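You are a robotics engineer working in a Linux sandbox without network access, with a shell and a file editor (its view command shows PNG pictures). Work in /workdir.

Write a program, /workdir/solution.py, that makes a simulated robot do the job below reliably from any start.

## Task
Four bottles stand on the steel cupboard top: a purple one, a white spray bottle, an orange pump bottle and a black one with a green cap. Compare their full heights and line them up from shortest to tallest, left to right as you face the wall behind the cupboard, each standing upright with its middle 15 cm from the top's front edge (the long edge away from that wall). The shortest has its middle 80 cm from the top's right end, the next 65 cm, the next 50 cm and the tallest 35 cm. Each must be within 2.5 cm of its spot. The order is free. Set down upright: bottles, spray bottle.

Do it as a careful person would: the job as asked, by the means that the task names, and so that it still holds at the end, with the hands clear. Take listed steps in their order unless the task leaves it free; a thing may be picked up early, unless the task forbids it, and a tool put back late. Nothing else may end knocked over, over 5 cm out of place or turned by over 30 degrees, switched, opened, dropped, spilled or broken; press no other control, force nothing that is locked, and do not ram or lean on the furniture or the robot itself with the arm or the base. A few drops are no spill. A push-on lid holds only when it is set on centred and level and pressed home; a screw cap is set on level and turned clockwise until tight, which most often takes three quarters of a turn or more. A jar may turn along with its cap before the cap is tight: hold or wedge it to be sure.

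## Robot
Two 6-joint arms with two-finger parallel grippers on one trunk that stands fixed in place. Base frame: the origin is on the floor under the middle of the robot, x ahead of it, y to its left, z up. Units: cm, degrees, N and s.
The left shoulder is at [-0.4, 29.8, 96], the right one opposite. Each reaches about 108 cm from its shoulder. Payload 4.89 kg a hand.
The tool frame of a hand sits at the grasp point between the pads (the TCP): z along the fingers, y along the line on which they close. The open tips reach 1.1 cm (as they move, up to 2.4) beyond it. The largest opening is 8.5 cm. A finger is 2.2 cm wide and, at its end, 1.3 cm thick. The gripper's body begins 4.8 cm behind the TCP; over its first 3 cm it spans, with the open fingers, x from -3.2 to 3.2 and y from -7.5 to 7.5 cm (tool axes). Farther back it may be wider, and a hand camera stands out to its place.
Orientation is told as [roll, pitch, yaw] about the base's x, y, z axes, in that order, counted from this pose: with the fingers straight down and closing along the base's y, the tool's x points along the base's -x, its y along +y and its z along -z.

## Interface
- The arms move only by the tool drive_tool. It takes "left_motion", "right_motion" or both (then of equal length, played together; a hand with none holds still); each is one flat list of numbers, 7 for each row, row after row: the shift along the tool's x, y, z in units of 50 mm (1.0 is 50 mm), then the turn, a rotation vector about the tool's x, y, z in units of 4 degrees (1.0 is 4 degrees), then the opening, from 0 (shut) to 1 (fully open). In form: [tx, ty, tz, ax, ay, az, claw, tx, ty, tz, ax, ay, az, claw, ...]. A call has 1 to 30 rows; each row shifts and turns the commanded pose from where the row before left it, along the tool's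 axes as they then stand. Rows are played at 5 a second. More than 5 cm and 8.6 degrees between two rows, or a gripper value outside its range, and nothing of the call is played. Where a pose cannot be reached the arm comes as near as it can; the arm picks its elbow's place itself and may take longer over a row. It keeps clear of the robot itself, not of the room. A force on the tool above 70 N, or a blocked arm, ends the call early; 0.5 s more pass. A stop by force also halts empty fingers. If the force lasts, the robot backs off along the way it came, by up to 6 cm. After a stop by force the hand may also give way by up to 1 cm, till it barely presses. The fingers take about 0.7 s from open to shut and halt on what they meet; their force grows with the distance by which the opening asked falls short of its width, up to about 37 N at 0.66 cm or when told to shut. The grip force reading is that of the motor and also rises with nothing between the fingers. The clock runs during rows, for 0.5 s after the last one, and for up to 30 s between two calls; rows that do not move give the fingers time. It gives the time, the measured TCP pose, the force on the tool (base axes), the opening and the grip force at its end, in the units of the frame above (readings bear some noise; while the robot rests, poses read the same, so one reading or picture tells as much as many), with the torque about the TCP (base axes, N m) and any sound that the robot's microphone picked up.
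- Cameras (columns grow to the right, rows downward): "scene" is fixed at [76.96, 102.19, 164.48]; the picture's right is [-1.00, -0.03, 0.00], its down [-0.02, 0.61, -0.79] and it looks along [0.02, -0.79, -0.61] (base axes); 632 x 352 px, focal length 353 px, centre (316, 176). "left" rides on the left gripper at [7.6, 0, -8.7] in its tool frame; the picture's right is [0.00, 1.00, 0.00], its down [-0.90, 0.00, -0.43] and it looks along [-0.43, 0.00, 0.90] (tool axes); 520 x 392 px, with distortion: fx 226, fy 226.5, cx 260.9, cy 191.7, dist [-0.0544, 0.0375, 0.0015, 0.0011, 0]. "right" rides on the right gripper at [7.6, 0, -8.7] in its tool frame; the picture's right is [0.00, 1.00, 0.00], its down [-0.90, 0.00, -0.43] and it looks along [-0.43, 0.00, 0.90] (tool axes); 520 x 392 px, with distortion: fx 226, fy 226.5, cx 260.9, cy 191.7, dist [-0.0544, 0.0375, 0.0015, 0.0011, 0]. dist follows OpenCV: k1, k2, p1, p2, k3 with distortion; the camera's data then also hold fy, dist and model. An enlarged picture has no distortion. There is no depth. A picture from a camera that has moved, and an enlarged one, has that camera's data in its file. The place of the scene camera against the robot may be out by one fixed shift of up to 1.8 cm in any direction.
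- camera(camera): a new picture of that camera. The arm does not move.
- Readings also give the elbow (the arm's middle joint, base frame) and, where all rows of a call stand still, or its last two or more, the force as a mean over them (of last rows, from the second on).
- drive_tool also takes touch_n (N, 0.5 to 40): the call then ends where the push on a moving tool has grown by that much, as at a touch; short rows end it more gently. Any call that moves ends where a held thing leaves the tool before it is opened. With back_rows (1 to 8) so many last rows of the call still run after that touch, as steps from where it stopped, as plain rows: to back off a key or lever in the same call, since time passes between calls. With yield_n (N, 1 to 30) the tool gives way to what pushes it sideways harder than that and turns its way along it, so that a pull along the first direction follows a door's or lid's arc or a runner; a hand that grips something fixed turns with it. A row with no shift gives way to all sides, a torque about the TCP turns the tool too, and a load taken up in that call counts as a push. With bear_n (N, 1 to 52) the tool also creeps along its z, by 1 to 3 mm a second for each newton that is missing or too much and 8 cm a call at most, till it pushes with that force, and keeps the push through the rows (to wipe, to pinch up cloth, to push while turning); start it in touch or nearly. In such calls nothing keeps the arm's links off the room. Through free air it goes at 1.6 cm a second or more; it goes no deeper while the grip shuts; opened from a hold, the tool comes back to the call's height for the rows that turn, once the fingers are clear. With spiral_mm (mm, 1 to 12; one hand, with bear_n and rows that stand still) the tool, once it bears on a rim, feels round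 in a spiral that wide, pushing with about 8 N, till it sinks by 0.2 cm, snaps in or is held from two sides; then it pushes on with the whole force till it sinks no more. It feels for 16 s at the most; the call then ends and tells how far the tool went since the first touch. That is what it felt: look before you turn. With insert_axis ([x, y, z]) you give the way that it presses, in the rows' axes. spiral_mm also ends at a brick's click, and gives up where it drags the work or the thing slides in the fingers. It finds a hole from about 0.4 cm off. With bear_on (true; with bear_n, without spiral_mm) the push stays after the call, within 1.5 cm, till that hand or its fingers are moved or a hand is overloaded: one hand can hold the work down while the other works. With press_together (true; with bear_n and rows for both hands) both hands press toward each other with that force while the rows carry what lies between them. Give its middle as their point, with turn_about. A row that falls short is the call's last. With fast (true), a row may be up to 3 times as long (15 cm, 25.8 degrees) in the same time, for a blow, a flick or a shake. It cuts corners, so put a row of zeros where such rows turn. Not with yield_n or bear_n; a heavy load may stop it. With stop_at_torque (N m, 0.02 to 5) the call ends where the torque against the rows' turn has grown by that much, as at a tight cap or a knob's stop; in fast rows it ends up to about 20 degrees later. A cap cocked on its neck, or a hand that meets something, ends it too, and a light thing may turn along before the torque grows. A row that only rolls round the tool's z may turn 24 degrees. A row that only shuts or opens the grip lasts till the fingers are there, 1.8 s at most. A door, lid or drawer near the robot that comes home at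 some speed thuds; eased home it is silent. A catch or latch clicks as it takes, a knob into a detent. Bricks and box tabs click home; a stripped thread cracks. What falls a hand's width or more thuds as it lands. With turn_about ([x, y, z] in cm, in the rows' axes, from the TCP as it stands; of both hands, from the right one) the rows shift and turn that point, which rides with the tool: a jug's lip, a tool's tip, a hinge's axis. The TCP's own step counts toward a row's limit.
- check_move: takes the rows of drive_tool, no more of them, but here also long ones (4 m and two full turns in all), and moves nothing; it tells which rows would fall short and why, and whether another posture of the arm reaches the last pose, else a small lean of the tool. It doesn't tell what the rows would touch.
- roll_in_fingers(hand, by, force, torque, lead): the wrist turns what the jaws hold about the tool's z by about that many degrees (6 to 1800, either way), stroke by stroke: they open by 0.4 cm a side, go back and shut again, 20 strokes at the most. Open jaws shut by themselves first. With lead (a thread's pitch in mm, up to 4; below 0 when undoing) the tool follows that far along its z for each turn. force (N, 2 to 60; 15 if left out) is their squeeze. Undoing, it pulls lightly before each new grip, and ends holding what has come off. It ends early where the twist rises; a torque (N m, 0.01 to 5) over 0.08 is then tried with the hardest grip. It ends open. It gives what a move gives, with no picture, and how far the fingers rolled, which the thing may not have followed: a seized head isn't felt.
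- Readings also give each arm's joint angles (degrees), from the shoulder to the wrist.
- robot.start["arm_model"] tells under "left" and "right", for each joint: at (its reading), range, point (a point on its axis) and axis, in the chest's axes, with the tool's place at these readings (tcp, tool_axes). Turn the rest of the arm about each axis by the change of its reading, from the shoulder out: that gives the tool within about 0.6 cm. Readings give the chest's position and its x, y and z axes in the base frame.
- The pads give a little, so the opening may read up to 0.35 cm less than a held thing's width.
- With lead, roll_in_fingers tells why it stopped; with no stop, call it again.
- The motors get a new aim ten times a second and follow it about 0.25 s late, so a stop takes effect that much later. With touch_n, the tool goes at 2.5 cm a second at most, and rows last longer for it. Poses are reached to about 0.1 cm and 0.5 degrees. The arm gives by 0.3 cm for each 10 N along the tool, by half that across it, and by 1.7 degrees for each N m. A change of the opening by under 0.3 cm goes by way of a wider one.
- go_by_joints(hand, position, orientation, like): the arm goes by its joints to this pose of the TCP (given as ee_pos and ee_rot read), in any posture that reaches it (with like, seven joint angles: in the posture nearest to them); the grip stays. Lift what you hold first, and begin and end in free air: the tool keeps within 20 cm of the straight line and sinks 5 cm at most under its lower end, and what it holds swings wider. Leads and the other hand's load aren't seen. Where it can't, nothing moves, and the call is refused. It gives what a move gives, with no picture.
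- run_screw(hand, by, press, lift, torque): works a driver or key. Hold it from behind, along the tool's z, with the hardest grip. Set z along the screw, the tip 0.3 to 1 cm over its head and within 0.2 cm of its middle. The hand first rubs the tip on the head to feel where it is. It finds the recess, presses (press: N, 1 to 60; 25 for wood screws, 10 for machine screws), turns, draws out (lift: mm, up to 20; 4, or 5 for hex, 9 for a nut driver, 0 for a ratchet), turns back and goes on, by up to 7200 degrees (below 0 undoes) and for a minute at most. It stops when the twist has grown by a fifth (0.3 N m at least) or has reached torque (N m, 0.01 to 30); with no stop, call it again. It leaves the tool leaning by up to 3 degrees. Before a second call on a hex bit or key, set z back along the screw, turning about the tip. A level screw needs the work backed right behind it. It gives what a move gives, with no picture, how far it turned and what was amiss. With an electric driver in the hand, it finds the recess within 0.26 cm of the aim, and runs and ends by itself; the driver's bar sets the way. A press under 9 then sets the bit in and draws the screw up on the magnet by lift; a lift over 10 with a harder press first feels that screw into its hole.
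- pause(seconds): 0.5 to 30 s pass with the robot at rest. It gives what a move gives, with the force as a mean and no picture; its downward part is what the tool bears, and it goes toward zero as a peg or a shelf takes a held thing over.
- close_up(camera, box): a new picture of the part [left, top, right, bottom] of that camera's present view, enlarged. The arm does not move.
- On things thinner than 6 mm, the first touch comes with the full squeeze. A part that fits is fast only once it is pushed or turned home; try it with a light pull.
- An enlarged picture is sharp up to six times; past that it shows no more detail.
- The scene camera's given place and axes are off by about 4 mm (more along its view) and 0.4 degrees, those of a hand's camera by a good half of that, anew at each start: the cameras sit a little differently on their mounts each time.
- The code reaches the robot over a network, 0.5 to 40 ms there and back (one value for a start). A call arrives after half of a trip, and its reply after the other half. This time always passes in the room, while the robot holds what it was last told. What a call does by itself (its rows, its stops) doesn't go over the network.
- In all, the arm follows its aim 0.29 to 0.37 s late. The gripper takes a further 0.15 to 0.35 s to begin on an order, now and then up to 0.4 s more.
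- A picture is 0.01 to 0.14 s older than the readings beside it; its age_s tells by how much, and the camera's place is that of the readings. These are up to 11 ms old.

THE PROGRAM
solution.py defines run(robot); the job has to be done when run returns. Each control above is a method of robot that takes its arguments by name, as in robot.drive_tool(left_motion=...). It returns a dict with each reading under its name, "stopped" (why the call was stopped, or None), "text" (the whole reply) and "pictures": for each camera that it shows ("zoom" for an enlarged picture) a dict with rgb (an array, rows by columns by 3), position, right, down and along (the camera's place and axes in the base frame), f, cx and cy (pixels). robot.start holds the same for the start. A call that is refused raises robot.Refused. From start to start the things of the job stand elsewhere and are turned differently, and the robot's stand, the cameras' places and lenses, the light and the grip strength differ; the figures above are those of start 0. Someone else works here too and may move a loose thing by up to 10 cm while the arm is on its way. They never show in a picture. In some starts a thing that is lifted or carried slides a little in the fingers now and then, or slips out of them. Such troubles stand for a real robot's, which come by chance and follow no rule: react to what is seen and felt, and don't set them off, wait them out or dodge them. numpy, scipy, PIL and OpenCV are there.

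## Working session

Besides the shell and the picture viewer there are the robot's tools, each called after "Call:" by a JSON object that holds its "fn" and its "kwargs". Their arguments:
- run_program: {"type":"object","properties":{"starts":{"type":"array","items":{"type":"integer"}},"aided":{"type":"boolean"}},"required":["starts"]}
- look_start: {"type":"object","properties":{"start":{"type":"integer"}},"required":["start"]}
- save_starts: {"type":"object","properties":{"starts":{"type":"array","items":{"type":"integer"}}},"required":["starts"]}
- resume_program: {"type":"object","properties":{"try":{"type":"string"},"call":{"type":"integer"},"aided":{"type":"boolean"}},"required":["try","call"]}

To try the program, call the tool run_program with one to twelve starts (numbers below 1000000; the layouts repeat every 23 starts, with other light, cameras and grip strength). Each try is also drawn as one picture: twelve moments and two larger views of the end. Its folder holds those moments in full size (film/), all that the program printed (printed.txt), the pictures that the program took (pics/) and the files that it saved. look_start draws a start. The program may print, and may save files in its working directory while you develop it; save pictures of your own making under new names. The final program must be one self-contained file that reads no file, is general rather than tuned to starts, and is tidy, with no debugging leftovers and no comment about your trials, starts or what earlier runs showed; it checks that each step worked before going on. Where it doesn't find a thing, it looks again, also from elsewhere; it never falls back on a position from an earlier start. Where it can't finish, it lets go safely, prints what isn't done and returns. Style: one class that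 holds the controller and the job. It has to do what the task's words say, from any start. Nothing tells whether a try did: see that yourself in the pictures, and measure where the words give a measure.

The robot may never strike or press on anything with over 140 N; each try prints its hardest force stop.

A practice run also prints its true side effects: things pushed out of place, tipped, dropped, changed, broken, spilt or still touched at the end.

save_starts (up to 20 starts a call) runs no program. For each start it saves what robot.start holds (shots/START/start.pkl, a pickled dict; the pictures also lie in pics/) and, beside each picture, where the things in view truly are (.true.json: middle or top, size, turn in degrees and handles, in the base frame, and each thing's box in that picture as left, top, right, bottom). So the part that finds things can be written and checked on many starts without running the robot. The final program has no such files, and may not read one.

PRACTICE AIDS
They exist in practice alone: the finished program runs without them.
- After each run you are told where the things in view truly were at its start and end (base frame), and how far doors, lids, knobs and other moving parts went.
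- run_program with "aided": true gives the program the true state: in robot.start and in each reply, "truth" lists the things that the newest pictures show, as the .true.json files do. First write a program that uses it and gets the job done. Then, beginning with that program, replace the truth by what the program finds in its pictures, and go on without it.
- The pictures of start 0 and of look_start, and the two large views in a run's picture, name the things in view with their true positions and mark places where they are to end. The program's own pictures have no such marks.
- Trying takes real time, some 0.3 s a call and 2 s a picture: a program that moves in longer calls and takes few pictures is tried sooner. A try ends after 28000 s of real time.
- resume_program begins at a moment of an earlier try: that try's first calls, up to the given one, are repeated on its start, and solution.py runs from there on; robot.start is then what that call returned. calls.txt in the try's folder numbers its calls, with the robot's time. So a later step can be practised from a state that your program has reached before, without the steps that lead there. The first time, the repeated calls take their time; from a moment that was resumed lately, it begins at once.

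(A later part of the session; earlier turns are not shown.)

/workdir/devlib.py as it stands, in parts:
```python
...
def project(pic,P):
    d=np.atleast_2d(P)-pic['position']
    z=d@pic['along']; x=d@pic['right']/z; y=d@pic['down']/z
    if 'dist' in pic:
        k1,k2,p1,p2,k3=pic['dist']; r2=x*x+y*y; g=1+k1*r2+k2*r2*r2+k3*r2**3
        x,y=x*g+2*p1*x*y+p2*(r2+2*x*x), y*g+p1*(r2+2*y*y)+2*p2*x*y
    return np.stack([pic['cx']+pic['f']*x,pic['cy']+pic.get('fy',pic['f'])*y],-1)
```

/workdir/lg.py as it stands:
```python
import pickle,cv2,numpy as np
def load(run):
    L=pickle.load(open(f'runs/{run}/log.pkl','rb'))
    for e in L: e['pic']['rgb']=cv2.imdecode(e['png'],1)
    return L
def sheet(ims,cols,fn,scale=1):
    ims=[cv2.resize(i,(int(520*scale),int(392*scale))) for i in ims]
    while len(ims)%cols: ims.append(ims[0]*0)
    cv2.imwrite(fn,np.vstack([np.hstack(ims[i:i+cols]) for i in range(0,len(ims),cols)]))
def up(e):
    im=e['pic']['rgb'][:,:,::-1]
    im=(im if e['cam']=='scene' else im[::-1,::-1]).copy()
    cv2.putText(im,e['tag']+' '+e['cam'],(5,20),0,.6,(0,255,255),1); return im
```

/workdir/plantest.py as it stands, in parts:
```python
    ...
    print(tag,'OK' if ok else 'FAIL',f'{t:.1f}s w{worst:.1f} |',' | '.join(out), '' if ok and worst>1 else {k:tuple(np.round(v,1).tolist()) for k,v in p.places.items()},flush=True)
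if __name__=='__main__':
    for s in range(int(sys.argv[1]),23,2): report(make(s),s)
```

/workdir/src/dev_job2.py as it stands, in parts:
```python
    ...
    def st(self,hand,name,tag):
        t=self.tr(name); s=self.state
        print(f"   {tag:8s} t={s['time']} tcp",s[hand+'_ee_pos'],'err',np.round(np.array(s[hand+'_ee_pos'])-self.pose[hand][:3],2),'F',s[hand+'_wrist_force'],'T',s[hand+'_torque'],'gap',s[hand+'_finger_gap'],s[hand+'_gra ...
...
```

View /workdir/v/surv.png

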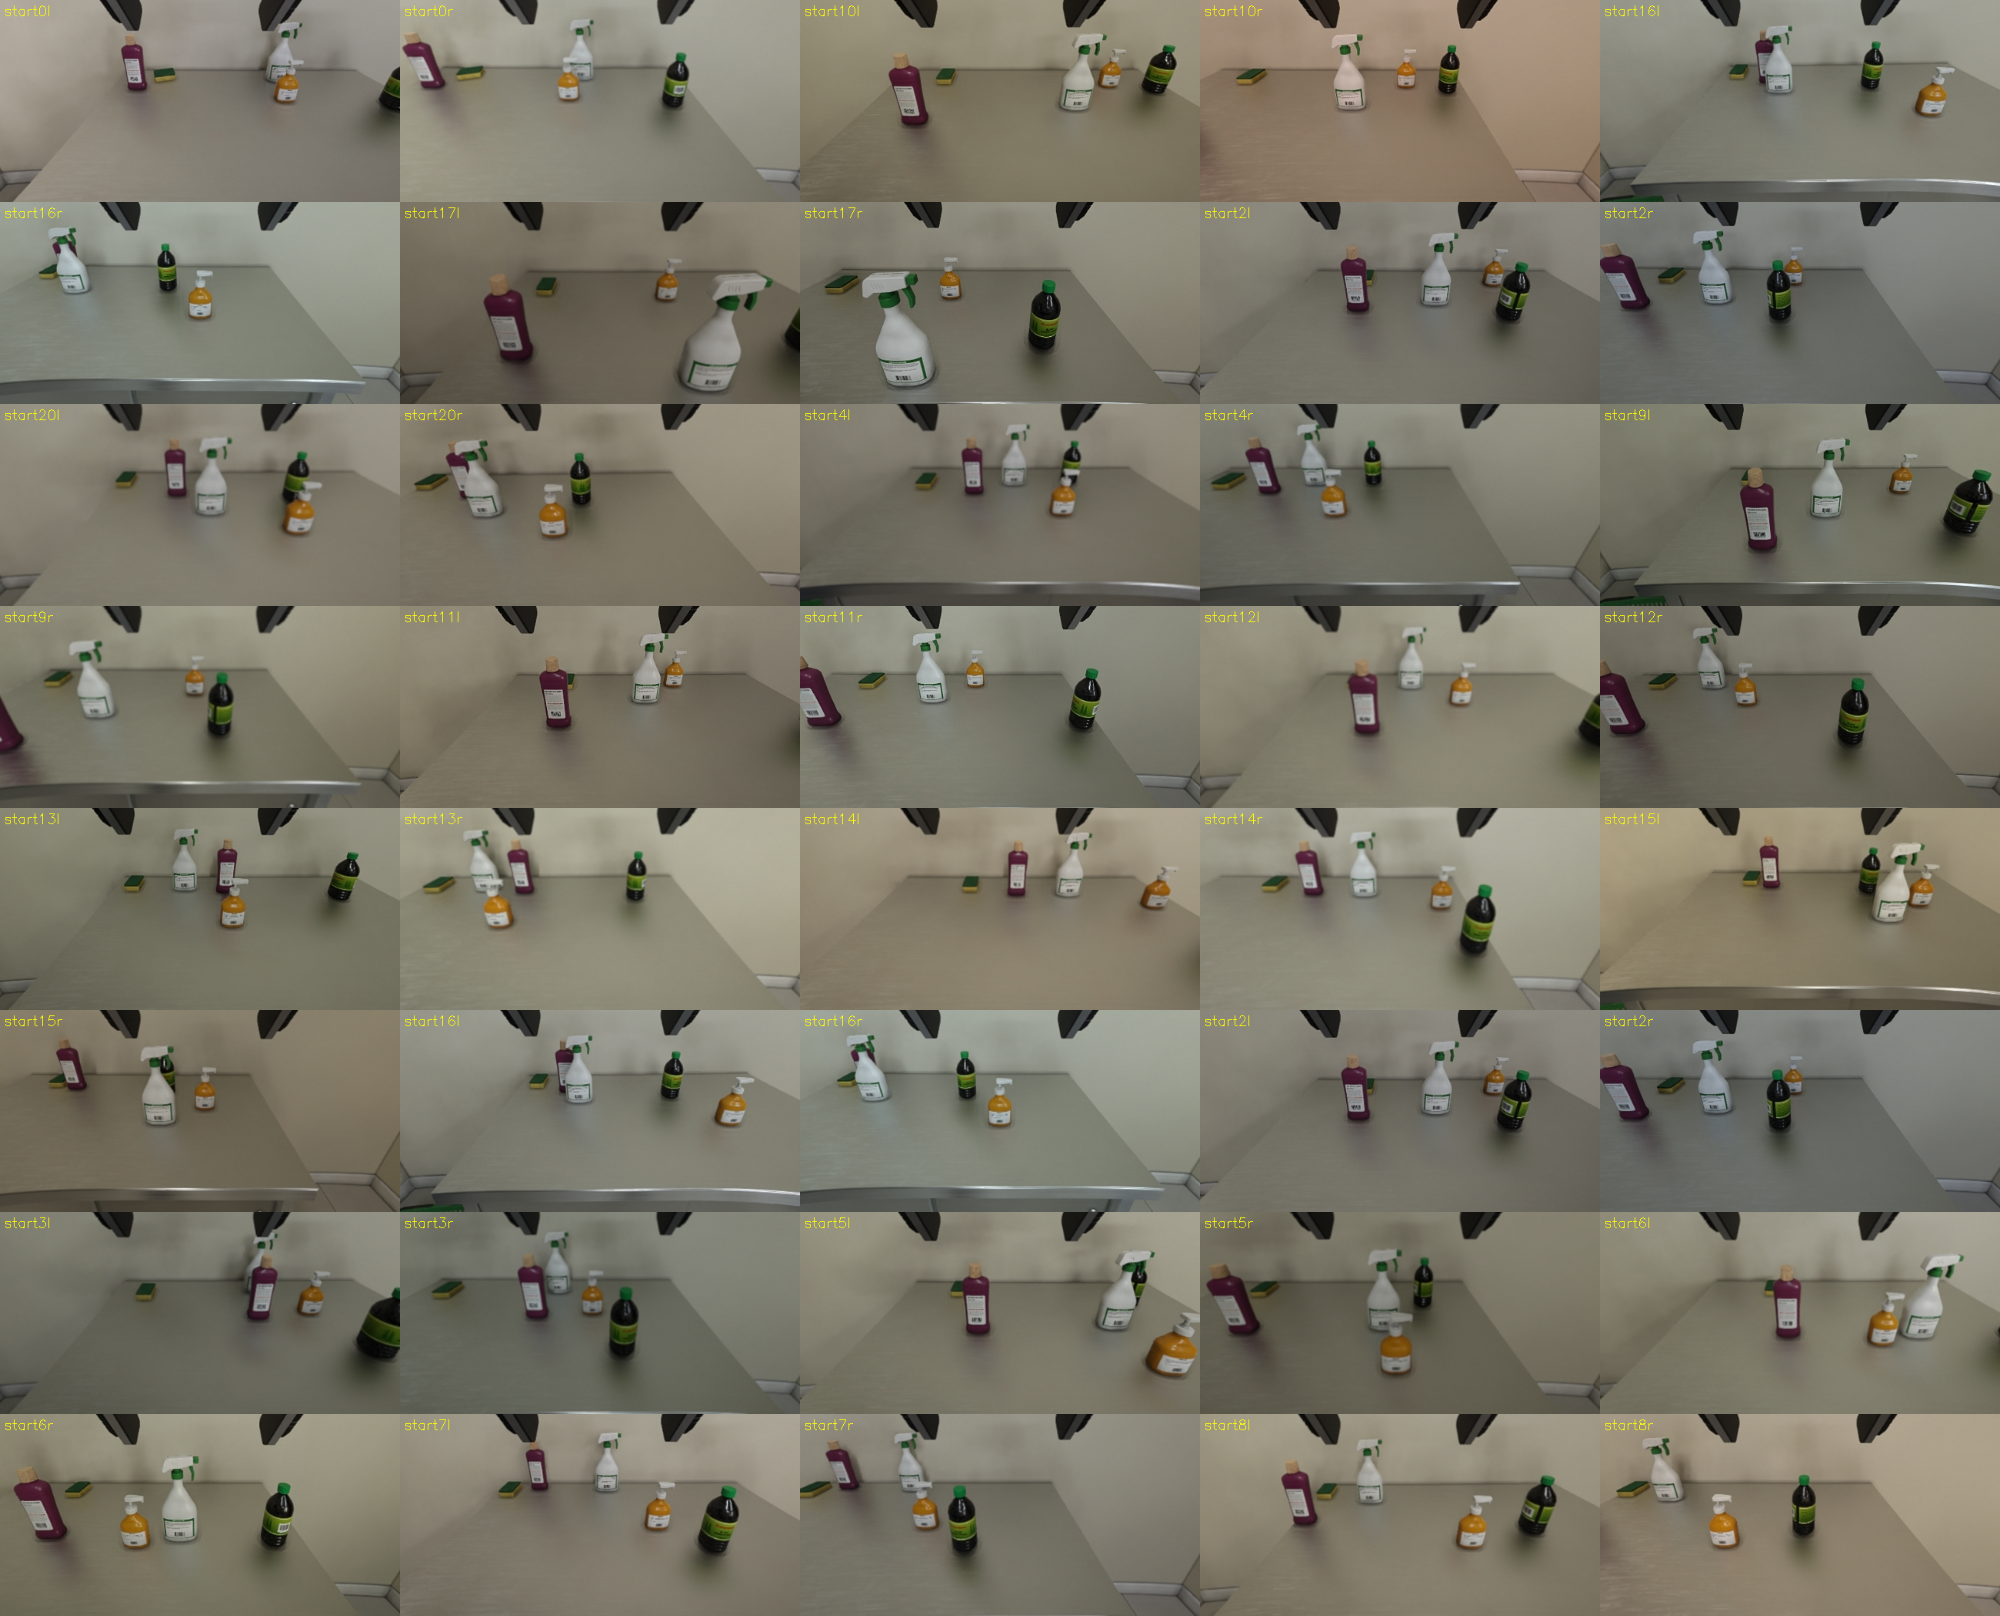

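```bash
cd /workdir && mkdir -p cache && cat > pdev.py <<'E'
import numpy as np, cv2, pickle, glob, os
from scipy.spatial.transform import Rotation
from lg import load
NAMES={'hand wash bottle':'pump','black disinfectant bottle':'black','bathroom cleaner bottle':'purple','spray bottle':'spray'}
RUNS=sorted(os.path.basename(p) for p in glob.glob('runs/011*')+glob.glob('runs/008*'))
def tstate(e,name):
    k=[k for k,v in NAMES.items() if v==name][0]
    if k not in e['truth']: return None
    t=e['truth'][k]
    return np.array([t['centre'][0],t['centre'][1],t['foot_top_z'][0],0 if name=='black' else t['yaw']-90.,t['tilt']]), k in e['seen']
SHAPES={
 "pump": dict(label=("white",0.7,5.7,3.6),parts=[
   ("orange",0.0,[(0,3.6,2.3),(0.4,3.9,2.5),(7,3.9,2.5),(8,3.5,2.3),(9,2.6,1.9),(10,1.6,1.45),(10.6,1.2,1.2),(11.6,1.2,1.2)]),
   ("white",0.0,[(11.6,1.55,1.55),(13.2,1.55,1.55),(13.3,.4,.4),(15.3,.4,.4)]),
   ("white",-1.4,[(15.3,0,0),(15.3,2.5,.9),(16.5,2.5,.9),(16.5,0,0)])]),
 "black": dict(label=("lime",4.9,11.0,3.8),parts=[
   ("dark",0.0,[(0,3.4,3.4),(0.5,3.7,3.7),(12,3.7,3.7),(13,3.5,3.5),(14,3.15,3.15),(15,2.5,2.5),(16,1.65,1.65),(17,1.1,1.1),(17.4,1.1,1.1)]),
   ("green",0.0,[(17.4,1.55,1.55),(19.4,1.55,1.55),(19.4,0,0)])]),
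 "purple": dict(label=("white",3.8,14.5,2.85),parts=[
   ("purple",0.0,[(0,3.7,2.1),(1,3.95,2.25),(3,3.65,2.1),(9,3.65,2.1),(17.5,3.95,2.25),(18.4,3.7,2.15),(19.2,2.6,1.8),(19.9,1.3,1.3)]),
   ("wood",0.0,[(19.9,1.78,1.78),(23.3,1.55,1.55),(23.3,0,0)])]),
 "spray": dict(label=("white",1,8.3,4.6),parts=[
   ("white",0.0,[(0,4.9,2.7),(0.5,5.2,2.9),(9.5,5.2,2.9),(12,4.6,2.7),(14,3.4,2.2),(16,2.3,1.7),(18,1.4,1.35),(18.5,1.3,1.3),(20.8,1.3,1.3)]),
   ("green",0.0,[(20.8,1.6,1.6),(22.7,1.6,1.6),(22.7,1.0,1.0),(23.9,1.0,1.0)]),
   ("white",-0.25,[(23.9,0,0),(23.9,4.15,1.3),(27,3.7,1.3),(27,0,0)]),
   ("green",-5.0,[(24.8,0,0),(24.8,.6,.8),(26.4,.6,.8),(26.4,0,0)]),
   ("green",-3.95,[(19.8,.4,.6),(24.4,.55,.6)])]),
}
def surface(name,step=0.4,n=36,shapes=SHAPES):
    sh=shapes[name]; P=[];N=[];C=[]
    for col,off,rings in sh['parts']:
        rings=np.array(rings,float)
        for a,b in zip(rings,rings[1:]):
            k=int(np.linalg.norm((b-a)[:2])/step)+1
            for t in (np.arange(k)+.5)/k:
                z,w,d=a+t*(b-a); dz,dw,dd=(b-a)/k
                ang=(np.arange(n)+0.618*len(P))*2*np.pi/n; c,s=np.cos(ang),np.sin(ang)
                p=np.stack([d*c,off+w*s,np.full(n,z)],1)
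                nn=np.cross(np.stack([-d*s,w*c,0*c],1)*2*np.pi/n,np.stack([dd*c,dw*s,np.full(n,dz)],1))
                lc,z0,z1,hw=sh['label']
                P.append(p);N.append(nn);C+=[lc if (col==sh['parts'][0][0] and z0<z<z1 and abs(q[1])<hw) else col for q in p]
    return np.concatenate(P),np.concatenate(N),np.array(C)
def place(P,st):
    R=Rotation.from_euler('z',st[3],degrees=True).as_matrix()
    return P@R.T+st[:3],R
from devlib import project
E
cat > /tmp/a.py <<'E'
import sys; sys.path.insert(0,'/workdir')
from pdev import *
M={n:surface(n) for n in SHAPES}
print({n:len(M[n][0]) for n in M})
col=dict(white=(255,255,255),orange=(0,140,255),dark=(90,90,90),lime=(0,255,160),green=(0,200,0),purple=(255,0,255),wood=(120,180,220))
L=load('011_start8'); ims=[]
for e in L:
    if e['tag'].startswith('in1') or e['tag'].startswith('in3'):
        n=e['tag'].split(':')[1]; st,_=tstate(e,n); P,N,C=M[n]; W,R=place(P,st); v=((e['pic']['position']-W)*(N@R.T)).sum(1)>0
        im=cv2.resize(e['pic']['rgb'][:,:,::-1],None,fx=2,fy=2,interpolation=cv2.INTER_CUBIC)
        for (u,w),c in zip(project(e['pic'],W[v]),C[v]): cv2.circle(im,(int(2*u+.5),int(2*w+.5)),1,col[c],-1)
        ims.append(im[::-1,::-1][100:,280:760])
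cv2.imwrite('v/m1.png',np.vstack([np.hstack(ims[0:8:2]),np.hstack(ims[1:8:2])]))
E
python /tmp/a.py
```

```text
{'pump': 2340, 'black': 2088, 'purple': 2556, 'spray': 4212}
```

View /workdir/v/m1.png

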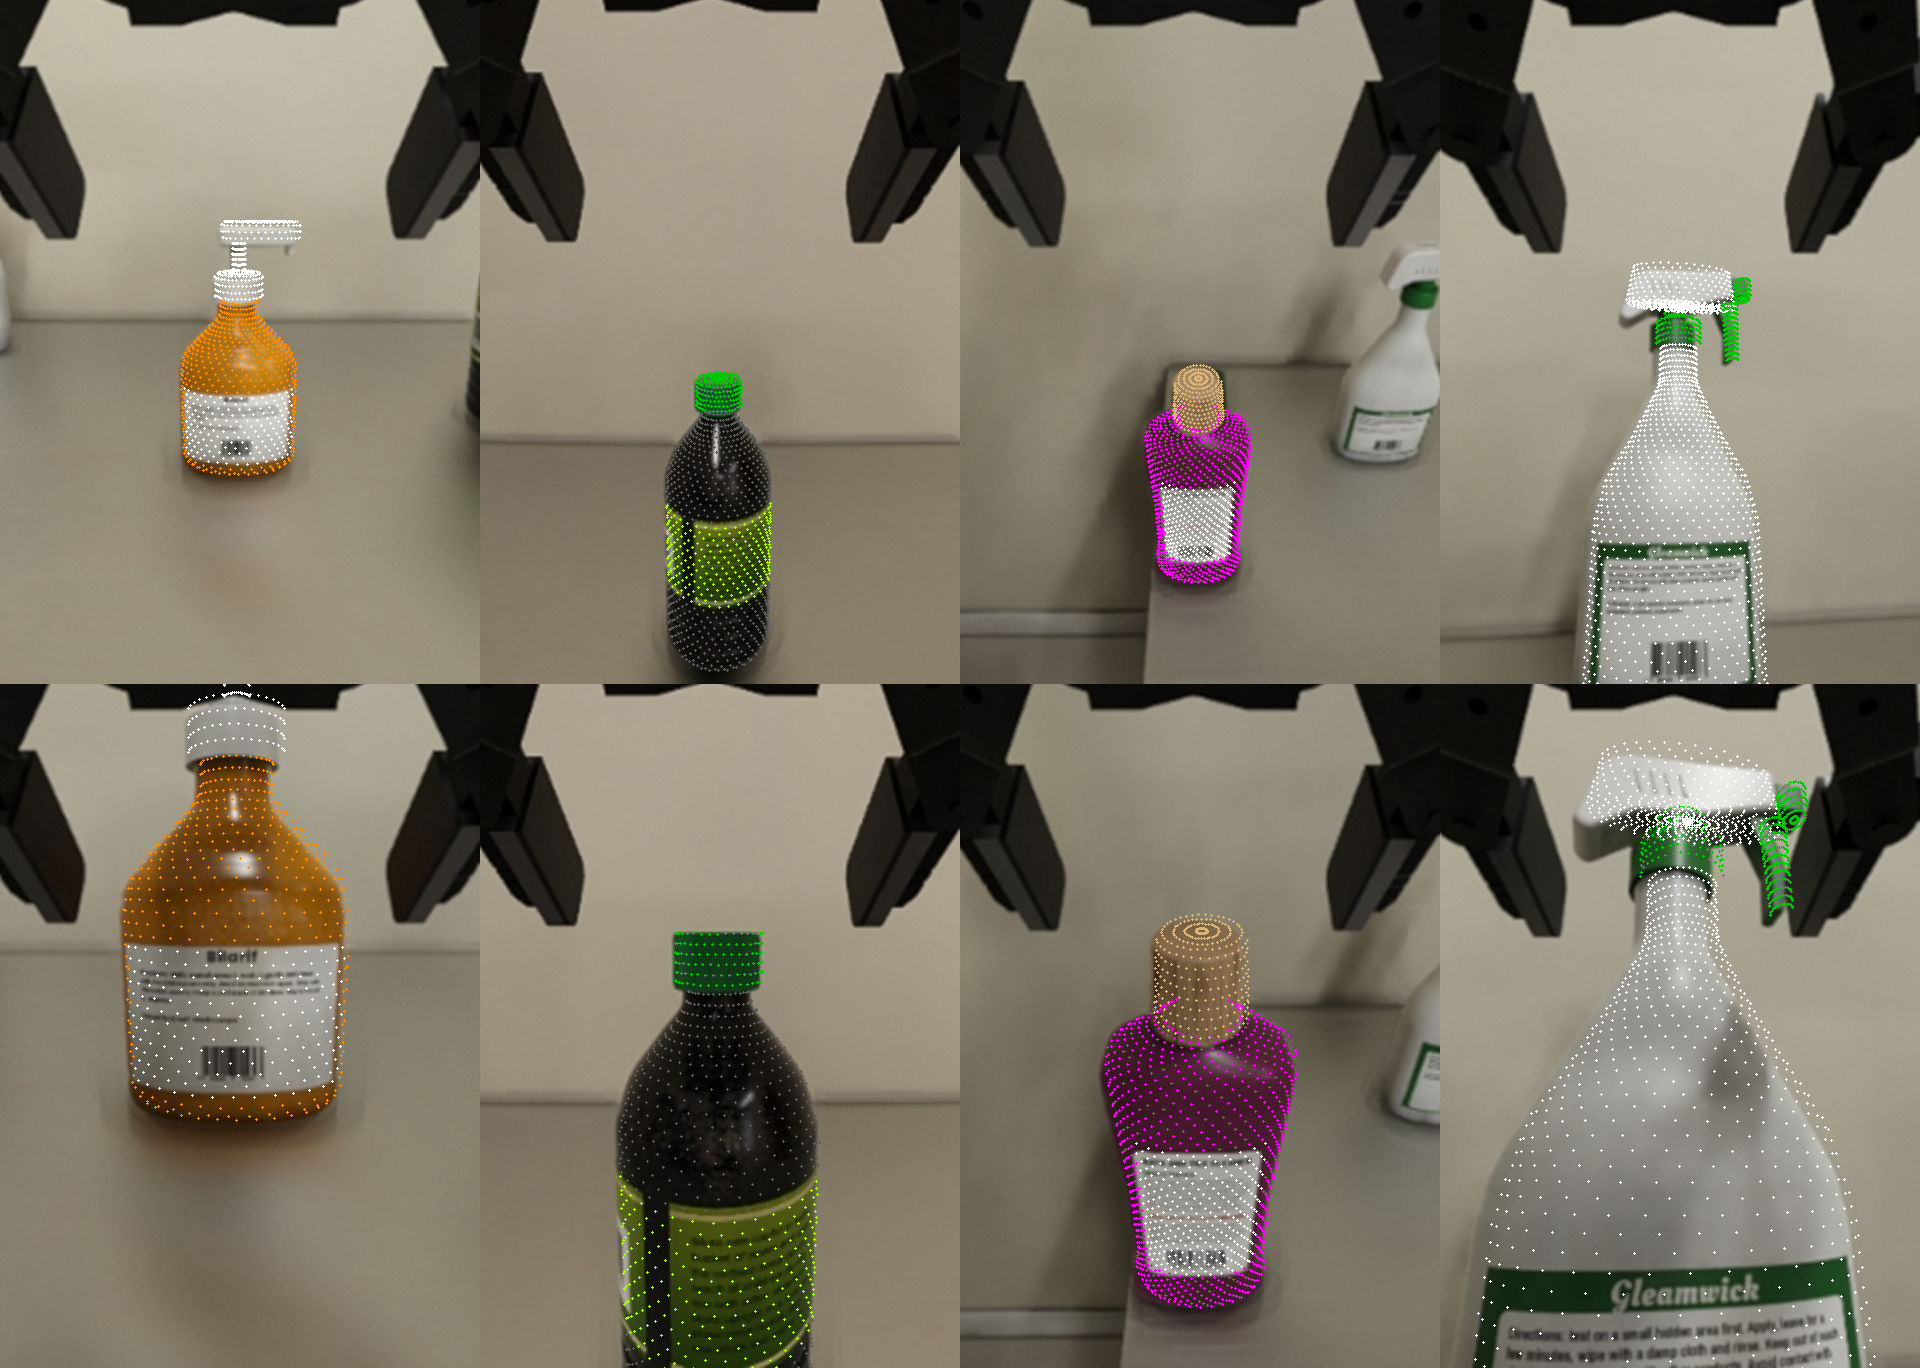

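```bash
cd /workdir && cat > /tmp/a.py <<'E'
import sys; sys.path.insert(0,'/workdir')
from pdev import *
import matplotlib
E
python /tmp/a.py; cat > gather.py <<'E'
from pdev import *
M={n:surface(n,0.12,200) for n in SHAPES}
CL=['bg','white','orange','dark','lime','green','purple','wood']
def feats(rgb):
    l=np.log(rgb.astype(np.float32)+8)
    f=np.stack([l[...,0]-l[...,1],l[...,2]-l[...,1],l.mean(-1)],-1)
    sub=f[::4,::4].reshape(-1,3); sub=sub[sub[:,2]>np.log(60)]
    ref=np.median(sub,0)
    return f-ref,ref
def labels(e):
    pic=e['pic']; H,W_=pic['rgb'].shape[:2]; U=[];D=[];K=[]
    for i,n in enumerate(SHAPES):
        r=tstate(e,n)
        if r is None or r[0][4]>2: return None
        P,N,C=M[n]; W,R=place(P,r[0]); d=(W-pic['position'])@pic['along']; v=(((pic['position']-W)*(N@R.T)).sum(1)>0)&(d>0.45*np.linalg.norm(W-pic['position'],axis=1))
        U.append(project(pic,W[v]));D.append(d[v]);K.append(np.array([CL.index(c) for c in C[v]],int)+10*i+10)
    U=np.concatenate(U);D=np.concatenate(D);K=np.concatenate(K); o=np.argsort(-D); U=np.round(U[o]).astype(int);K=K[o]
    ok=(U[:,0]>=0)&(U[:,0]<W_)&(U[:,1]>=0)&(U[:,1]<H); lab=np.zeros((H,W_),np.uint8); lab[U[ok,1],U[ok,0]]=K[ok]
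    lab=cv2.morphologyEx(lab,cv2.MORPH_CLOSE,np.ones((3,3),np.uint8)); k=np.ones((5,5),np.uint8)
    pure=cv2.erode(lab,k)==cv2.dilate(lab,k)
    return lab,pure
if __name__=='__main__':
    rng=np.random.default_rng(0); X=[];Y=[];T=[]
    for r in RUNS:
        L=load(r); refs={'left':[],'right':[]}
        for e in L:
            if e['cam']=='scene': continue
            t=e['tag'].split(':')[0]
            f,ref=feats(e['pic']['rgb']); refs[e['cam']].append(ref)
            if t not in('survey','edge0','edge1','in1','in2','in3') : continue
            o=labels(e)
            if o is None: continue
            lab,pure=o; pure[250:]=False
            for k in np.unique(lab):
                idx=np.argwhere(pure&(lab==k))
                if len(idx)==0: continue
                idx=idx[rng.integers(len(idx),size=min(len(idx),400 if k==0 else 60))]
                X.append(f[idx[:,0],idx[:,1]]);Y+= [k]*len(idx);T+=[t]*len(idx)
        print(r,*[(np.round(np.median(refs[c],0),2),np.round(np.std(refs[c],0),3)) for c in refs])
    pickle.dump((np.concatenate(X),np.array(Y),np.array(T)),open('cache/cols.pkl','wb'))
E
time python gather.py
```

```text
008_start0 (array([ 0.03, -0.06,  4.98], dtype=float32), array([0.002, 0.007, 0.083], dtype=float32)) (array([ 0.01, -0.09,  4.98], dtype=float32), array([0.004, 0.013, 0.113], dtype=float32))
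008_start10 (array([ 0.05, -0.15,  4.93], dtype=float32), array([0.004, 0.009, 0.072], dtype=float32)) (array([ 0.13, -0.16,  4.9 ], dtype=float32), array([0.005, 0.01 , 0.082], dtype=float32))
008_start16 (array([ 0.  , -0.07,  5.01], dtype=float32), array([0.002, 0.008, 0.08 ], dtype=float32)) (array([-0.03, -0.07,  4.97], dtype=float32), array([0.001, 0.002, 0.074], dtype=float32))
008_start17 (array([ 0.05, -0.13,  4.83], dtype=float32), array([0.003, 0.006, 0.088], dtype=float32)) (array([ 0.02, -0.11,  4.9 ], dtype=float32), array([0.001, 0.003, 0.076], dtype=float32))
008_start2 (array([ 0.02, -0.09,  4.8 ], dtype=float32), array([0.001, 0.002, 0.084], dtype=float32)) (array([-0.02, -0.04,  4.76], dtype=float32), array([0.002, 0.003, 0.059], dtype=float32))
008_start20 (array([ 0.03, -0.1 ,  4.85], dtype=float32), array([0.003, 0.008, 0.069], dtype=float32)) (array([ 0.05, -0.12,  4.86], dtype=float32), array([0.001, 0.003, 0.08 ], dtype=float32))
008_start4 (array([ 0.03, -0.1 ,  4.82], dtype=float32), array([0.002, 0.005, 0.08 ], dtype=float32)) (array([ 0.  , -0.09,  4.85], dtype=float32), array([0.003, 0.004, 0.084], dtype=float32))
008_start9 (array([ 0.  , -0.12,  4.8 ], dtype=float32), array([0.003, 0.006, 0.083], dtype=float32)) (array([ 0.02, -0.13,  4.89], dtype=float32), array([0.002, 0.004, 0.074], dtype=float32))
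011_start11 (array([ 0.05, -0.14,  4.82], dtype=float32), array([0.001, 0.004, 0.058], dtype=float32)) (array([ 0.  , -0.1 ,  4.85], dtype=float32), array([0.006, 0.012, 0.108], dtype=float32))
011_start12 (array([ 0.02, -0.12,  4.91], dtype=float32), array([0.006, 0.012, 0.113], dtype=float32)) (array([ 0.03, -0.11,  4.72], dtype=float32), array([0.001, 0.004, 0.068], dtype=float32))
011_start13 (array([ 0.01, -0.13,  4.91], dtype=float32), array([0.004, 0.014, 0.113], dtype=float32)) (array([ 0.02, -0.13,  5.  ], dtype=float32), array([0.002, 0.008, 0.081], dtype=float32))
011_start14 (array([ 0.06, -0.15,  4.88], dtype=float32), array([0.003, 0.007, 0.06 ], dtype=float32)) (array([ 0.02, -0.11,  4.96], dtype=float32), array([0.006, 0.013, 0.102], dtype=float32))
011_start15 (array([ 0.07, -0.19,  4.82], dtype=float32), array([0.006, 0.009, 0.091], dtype=float32)) (array([ 0.07, -0.17,  4.73], dtype=float32), array([0.002, 0.007, 0.091], dtype=float32))
011_start16 (array([ 0.  , -0.07,  5.06], dtype=float32), array([0.004, 0.009, 0.097], dtype=float32)) (array([-0.03, -0.07,  4.93], dtype=float32), array([0.001, 0.008, 0.065], dtype=float32))
011_start2 (array([ 0.03, -0.08,  4.79], dtype=float32), array([0.001, 0.004, 0.054], dtype=float32)) (array([-0.02, -0.03,  4.83], dtype=float32), array([0.004, 0.01 , 0.117], dtype=float32))
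011_start3 (array([ 0.  , -0.1 ,  4.63], dtype=float32), array([0.003, 0.004, 0.061], dtype=float32)) (array([-0.01, -0.09,  4.83], dtype=float32), array([0.002, 0.005, 0.076], dtype=float32))
011_start5 (array([ 0.02, -0.12,  4.85], dtype=float32), array([0.002, 0.004, 0.081], dtype=float32)) (array([ 0.03, -0.14,  4.74], dtype=float32), array([0.005, 0.013, 0.112], dtype=float32))
011_start6 (array([ 0.03, -0.13,  4.91], dtype=float32), array([0.002, 0.008, 0.055], dtype=float32)) (array([ 0.03, -0.15,  4.84], dtype=float32), array([0.004, 0.017, 0.102], dtype=float32))
011_start7 (array([ 0.04, -0.1 ,  4.91], dtype=float32), array([0.005, 0.009, 0.099], dtype=float32)) (array([ 0.03, -0.09,  4.82], dtype=float32), array([0.001, 0.002, 0.042], dtype=float32))
011_start8 (array([ 0.04, -0.14,  4.91], dtype=float32), array([0.006, 0.015, 0.105], dtype=float32)) (array([ 0.07, -0.14,  4.96], dtype=float32), array([0.002, 0.004, 0.062], dtype=float32))Traceback (most recent call last):
  File "/tmp/a.py", line 3, in <module>
    import matplotlib
ModuleNotFoundError: No module named 'matplotlib'

real	1m27.294s
user	2m19.527s
sys	0m0.772s
```

```bash
cd /workdir && cat > /tmp/a.py <<'E'
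import sys; sys.path.insert(0,'/workdir')
import pickle,numpy as np,cv2
X,Y,T=pickle.load(open('cache/cols.pkl','rb'))
CL=['bg','white','orange','dark','lime','green','purple','wood']
col=[(128,128,128),(255,255,255),(0,140,255),(255,120,0),(0,255,200),(0,160,0),(255,0,255),(120,180,220)]
for k in np.unique(Y):
    x=X[Y==k]; print(k,CL[k%10],len(x),*[np.round(np.percentile(x[:,i],[5,25,50,75,95]),2) for i in range(3)])
def plot(i,j,ri,rj):
    im=np.zeros((800,900,3),np.uint8)
    o=np.random.permutation(len(X))[:200000]
    u=((X[o,i]-ri[0])/(ri[1]-ri[0])*900).astype(int); v=((rj[1]-X[o,j])/(rj[1]-rj[0])*800).astype(int); ok=(u>=0)&(u<900)&(v>=0)&(v<800)
    im[v[ok],u[ok]]=np.array(col)[Y[o][ok]%10]
    for t in np.linspace(*ri,9): cv2.putText(im,f'{t:.2f}',(int((t-ri[0])/(ri[1]-ri[0])*900),795),0,.4,(0,255,255),1)
    for t in np.linspace(*rj,9): cv2.putText(im,f'{t:.2f}',(0,int((rj[1]-t)/(rj[1]-rj[0])*800)),0,.4,(0,255,255),1)
    return im
cv2.imwrite('v/c.png',np.hstack([plot(0,1,(-1.4,1.4),(-2,.8)),plot(1,2,(-.2,.2),(-1.2,.8))]))
E
python /tmp/a.py
```

```text
0 bg 208400 [-0.02 -0.    0.    0.01  0.02] [-0.05 -0.02 -0.01  0.01  0.04] [-0.45 -0.15 -0.04  0.04  0.15]
11 white 21985 [-0.04 -0.03 -0.03 -0.02  0.04] [-0.02  0.07  0.08  0.09  0.11] [-0.45  0.01  0.17  0.26  0.38]
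12 orange 21124 [0.23 0.33 0.37 0.39 0.44] [-1.6  -1.34 -1.12 -0.84 -0.36] [-1.02 -0.73 -0.59 -0.43 -0.09]
23 dark 21353 [-0.09 -0.04 -0.02  0.01  0.06] [-0.09 -0.01  0.03  0.08  0.13] [-2.12 -1.83 -1.63 -1.38 -0.46]
24 lime 20386 [-0.5  -0.36 -0.26 -0.14  0.01] [-1.45 -1.22 -1.07 -0.76  0.02] [-1.62 -1.18 -0.91 -0.64 -0.1 ]
25 green 16402 [-1.73 -1.44 -1.18 -0.94 -0.35] [-0.64 -0.6  -0.55 -0.49 -0.24] [-1.38 -1.12 -0.94 -0.73 -0.47]
31 white 19530 [-0.04 -0.04 -0.03 -0.02  0.07] [0.07 0.09 0.1  0.11 0.13] [-0.43  0.05  0.17  0.26  0.37]
36 purple 21222 [0.31 0.61 0.71 0.78 0.85] [0.2  0.4  0.5  0.56 0.63] [-1.34 -1.1  -0.94 -0.81 -0.47]
37 wood 17381 [0.1  0.14 0.16 0.17 0.21] [-0.21 -0.17 -0.15 -0.13 -0.09] [-0.64 -0.27 -0.13 -0.03  0.1 ]
41 white 24409 [-0.15 -0.04 -0.03 -0.03 -0.  ] [-0.05  0.06  0.08  0.1   0.11] [-0.6  -0.04  0.16  0.29  0.41]
45 green 17372 [-0.98 -0.85 -0.71 -0.41 -0.03] [-0.66 -0.59 -0.51 -0.31  0.05] [-1.53 -1.15 -0.93 -0.72  0.08]
```

View /workdir/v/c.png

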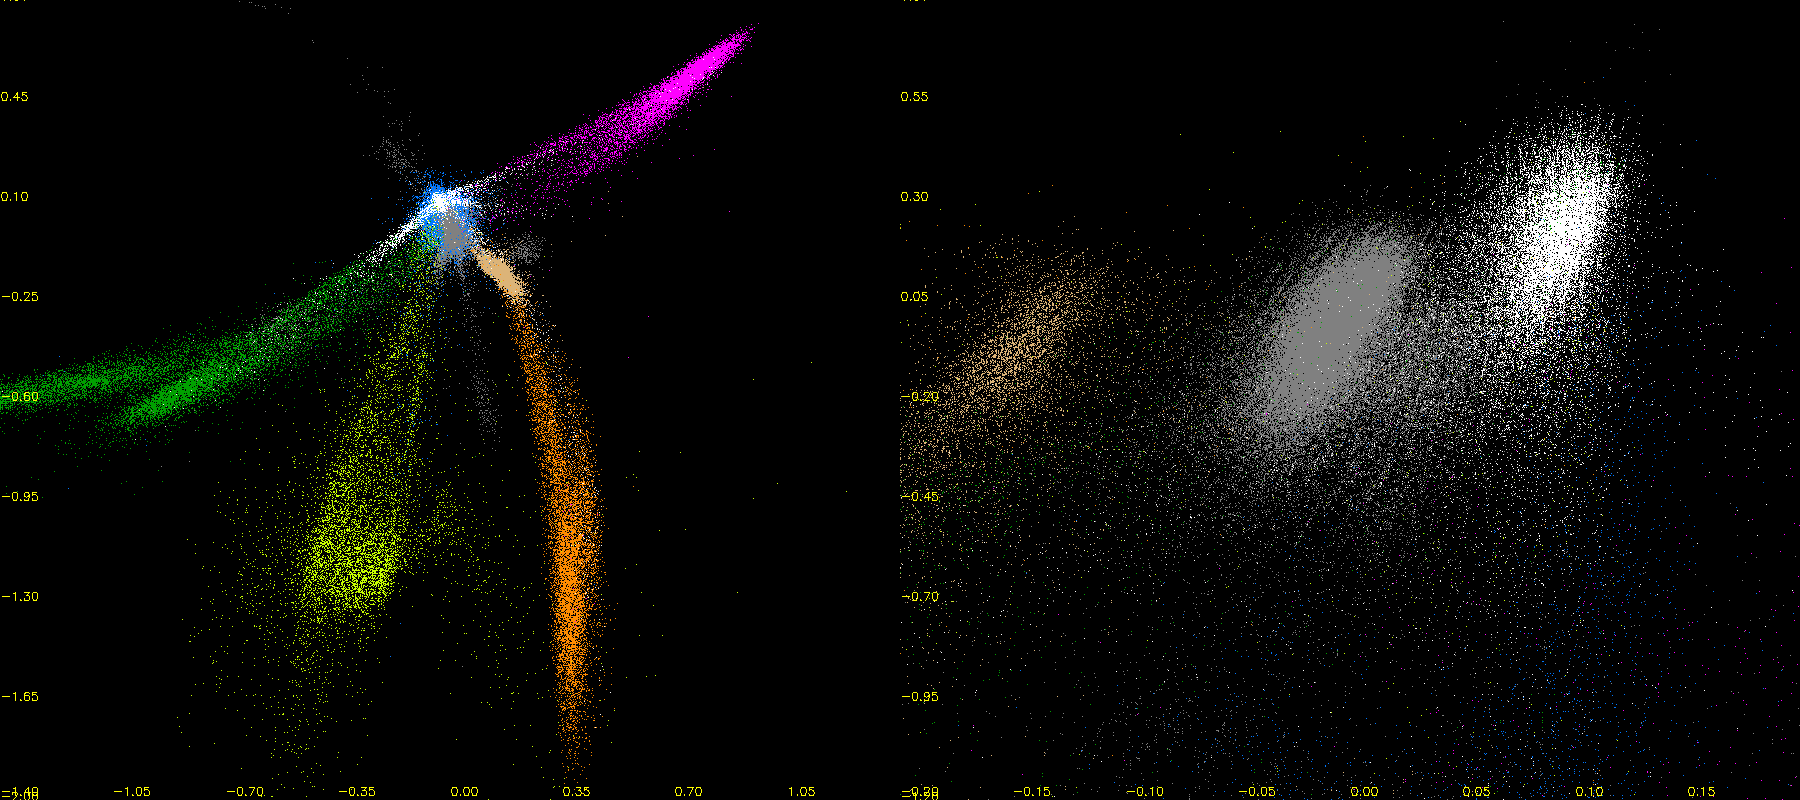

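```bash
cd /workdir && cat > /tmp/a.py <<'E'
import sys; sys.path.insert(0,'/workdir')
from pdev import *
def ramp(v,a,b): return np.clip((v-a)/(b-a),0,1)
HUES={"purple":(10,65,.30),"wood":(-62,-22,.12),"orange":(-86,-52,.45),"lime":(-126,-86,.42),"green":(-178,-126,.30)}
def classes(rgb):
    l=np.log(cv2.GaussianBlur(rgb.astype(np.float32),(0,0),0.7)+8)
    f=np.stack([l[...,0]-l[...,1],l[...,2]-l[...,1],l.mean(-1)],-1)
    f-=np.median(f[f[...,2]>np.log(60)],0)
    red,blue,light=f.transpose(2,0,1); hue=np.degrees(np.arctan2(blue,red)); sat=np.hypot(red,blue)
    m={k:ramp(hue,a-3,a+3)*ramp(hue,b+3,b-3)*ramp(sat,.7*s,1.3*s) for k,(a,b,s) in HUES.items()}
    m['wood']*=1-m['orange']
    plain=1-np.max(list(m.values()),0)
    m['dark']=plain*ramp(light,-.7,-1.1)
    m['white']=plain*ramp(light,-1.1,-.7)*ramp(blue-red*.6+.05*np.clip(light,-.3,.3),.04,.085)
    return m
col=dict(white=(255,255,255),orange=(0,140,255),dark=(120,60,0),lime=(0,255,160),green=(0,160,0),purple=(255,0,255),wood=(120,180,220))
ims=[]
for r,tags in (('011_start3',['survey','edge1','in1:spray','in3:spray','shut:spray']),('011_start15',['survey','rest','in3:pump','shut:pump','shut:black']),('011_start2',['survey','in1:purple','shut:purple','in2:spray','shut:spray'])):
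    L=load(r); a=[];b=[]
    for t in tags:
        e=[e for e in L if e['tag']==t][0]; m=classes(e['pic']['rgb'])
        im=sum(m[k][...,None]*np.array(col[k]) for k in m)
        a.append(e['pic']['rgb'][::-1,::-1,::-1]); b.append(np.clip(im,0,255).astype(np.uint8)[::-1,::-1])
    ims+=[np.hstack(a),np.hstack(b)]
cv2.imwrite('v/c.png',cv2.resize(np.vstack(ims),None,fx=.72,fy=.72,interpolation=cv2.INTER_AREA))
E
python /tmp/a.py
```

```text
(no output)
```

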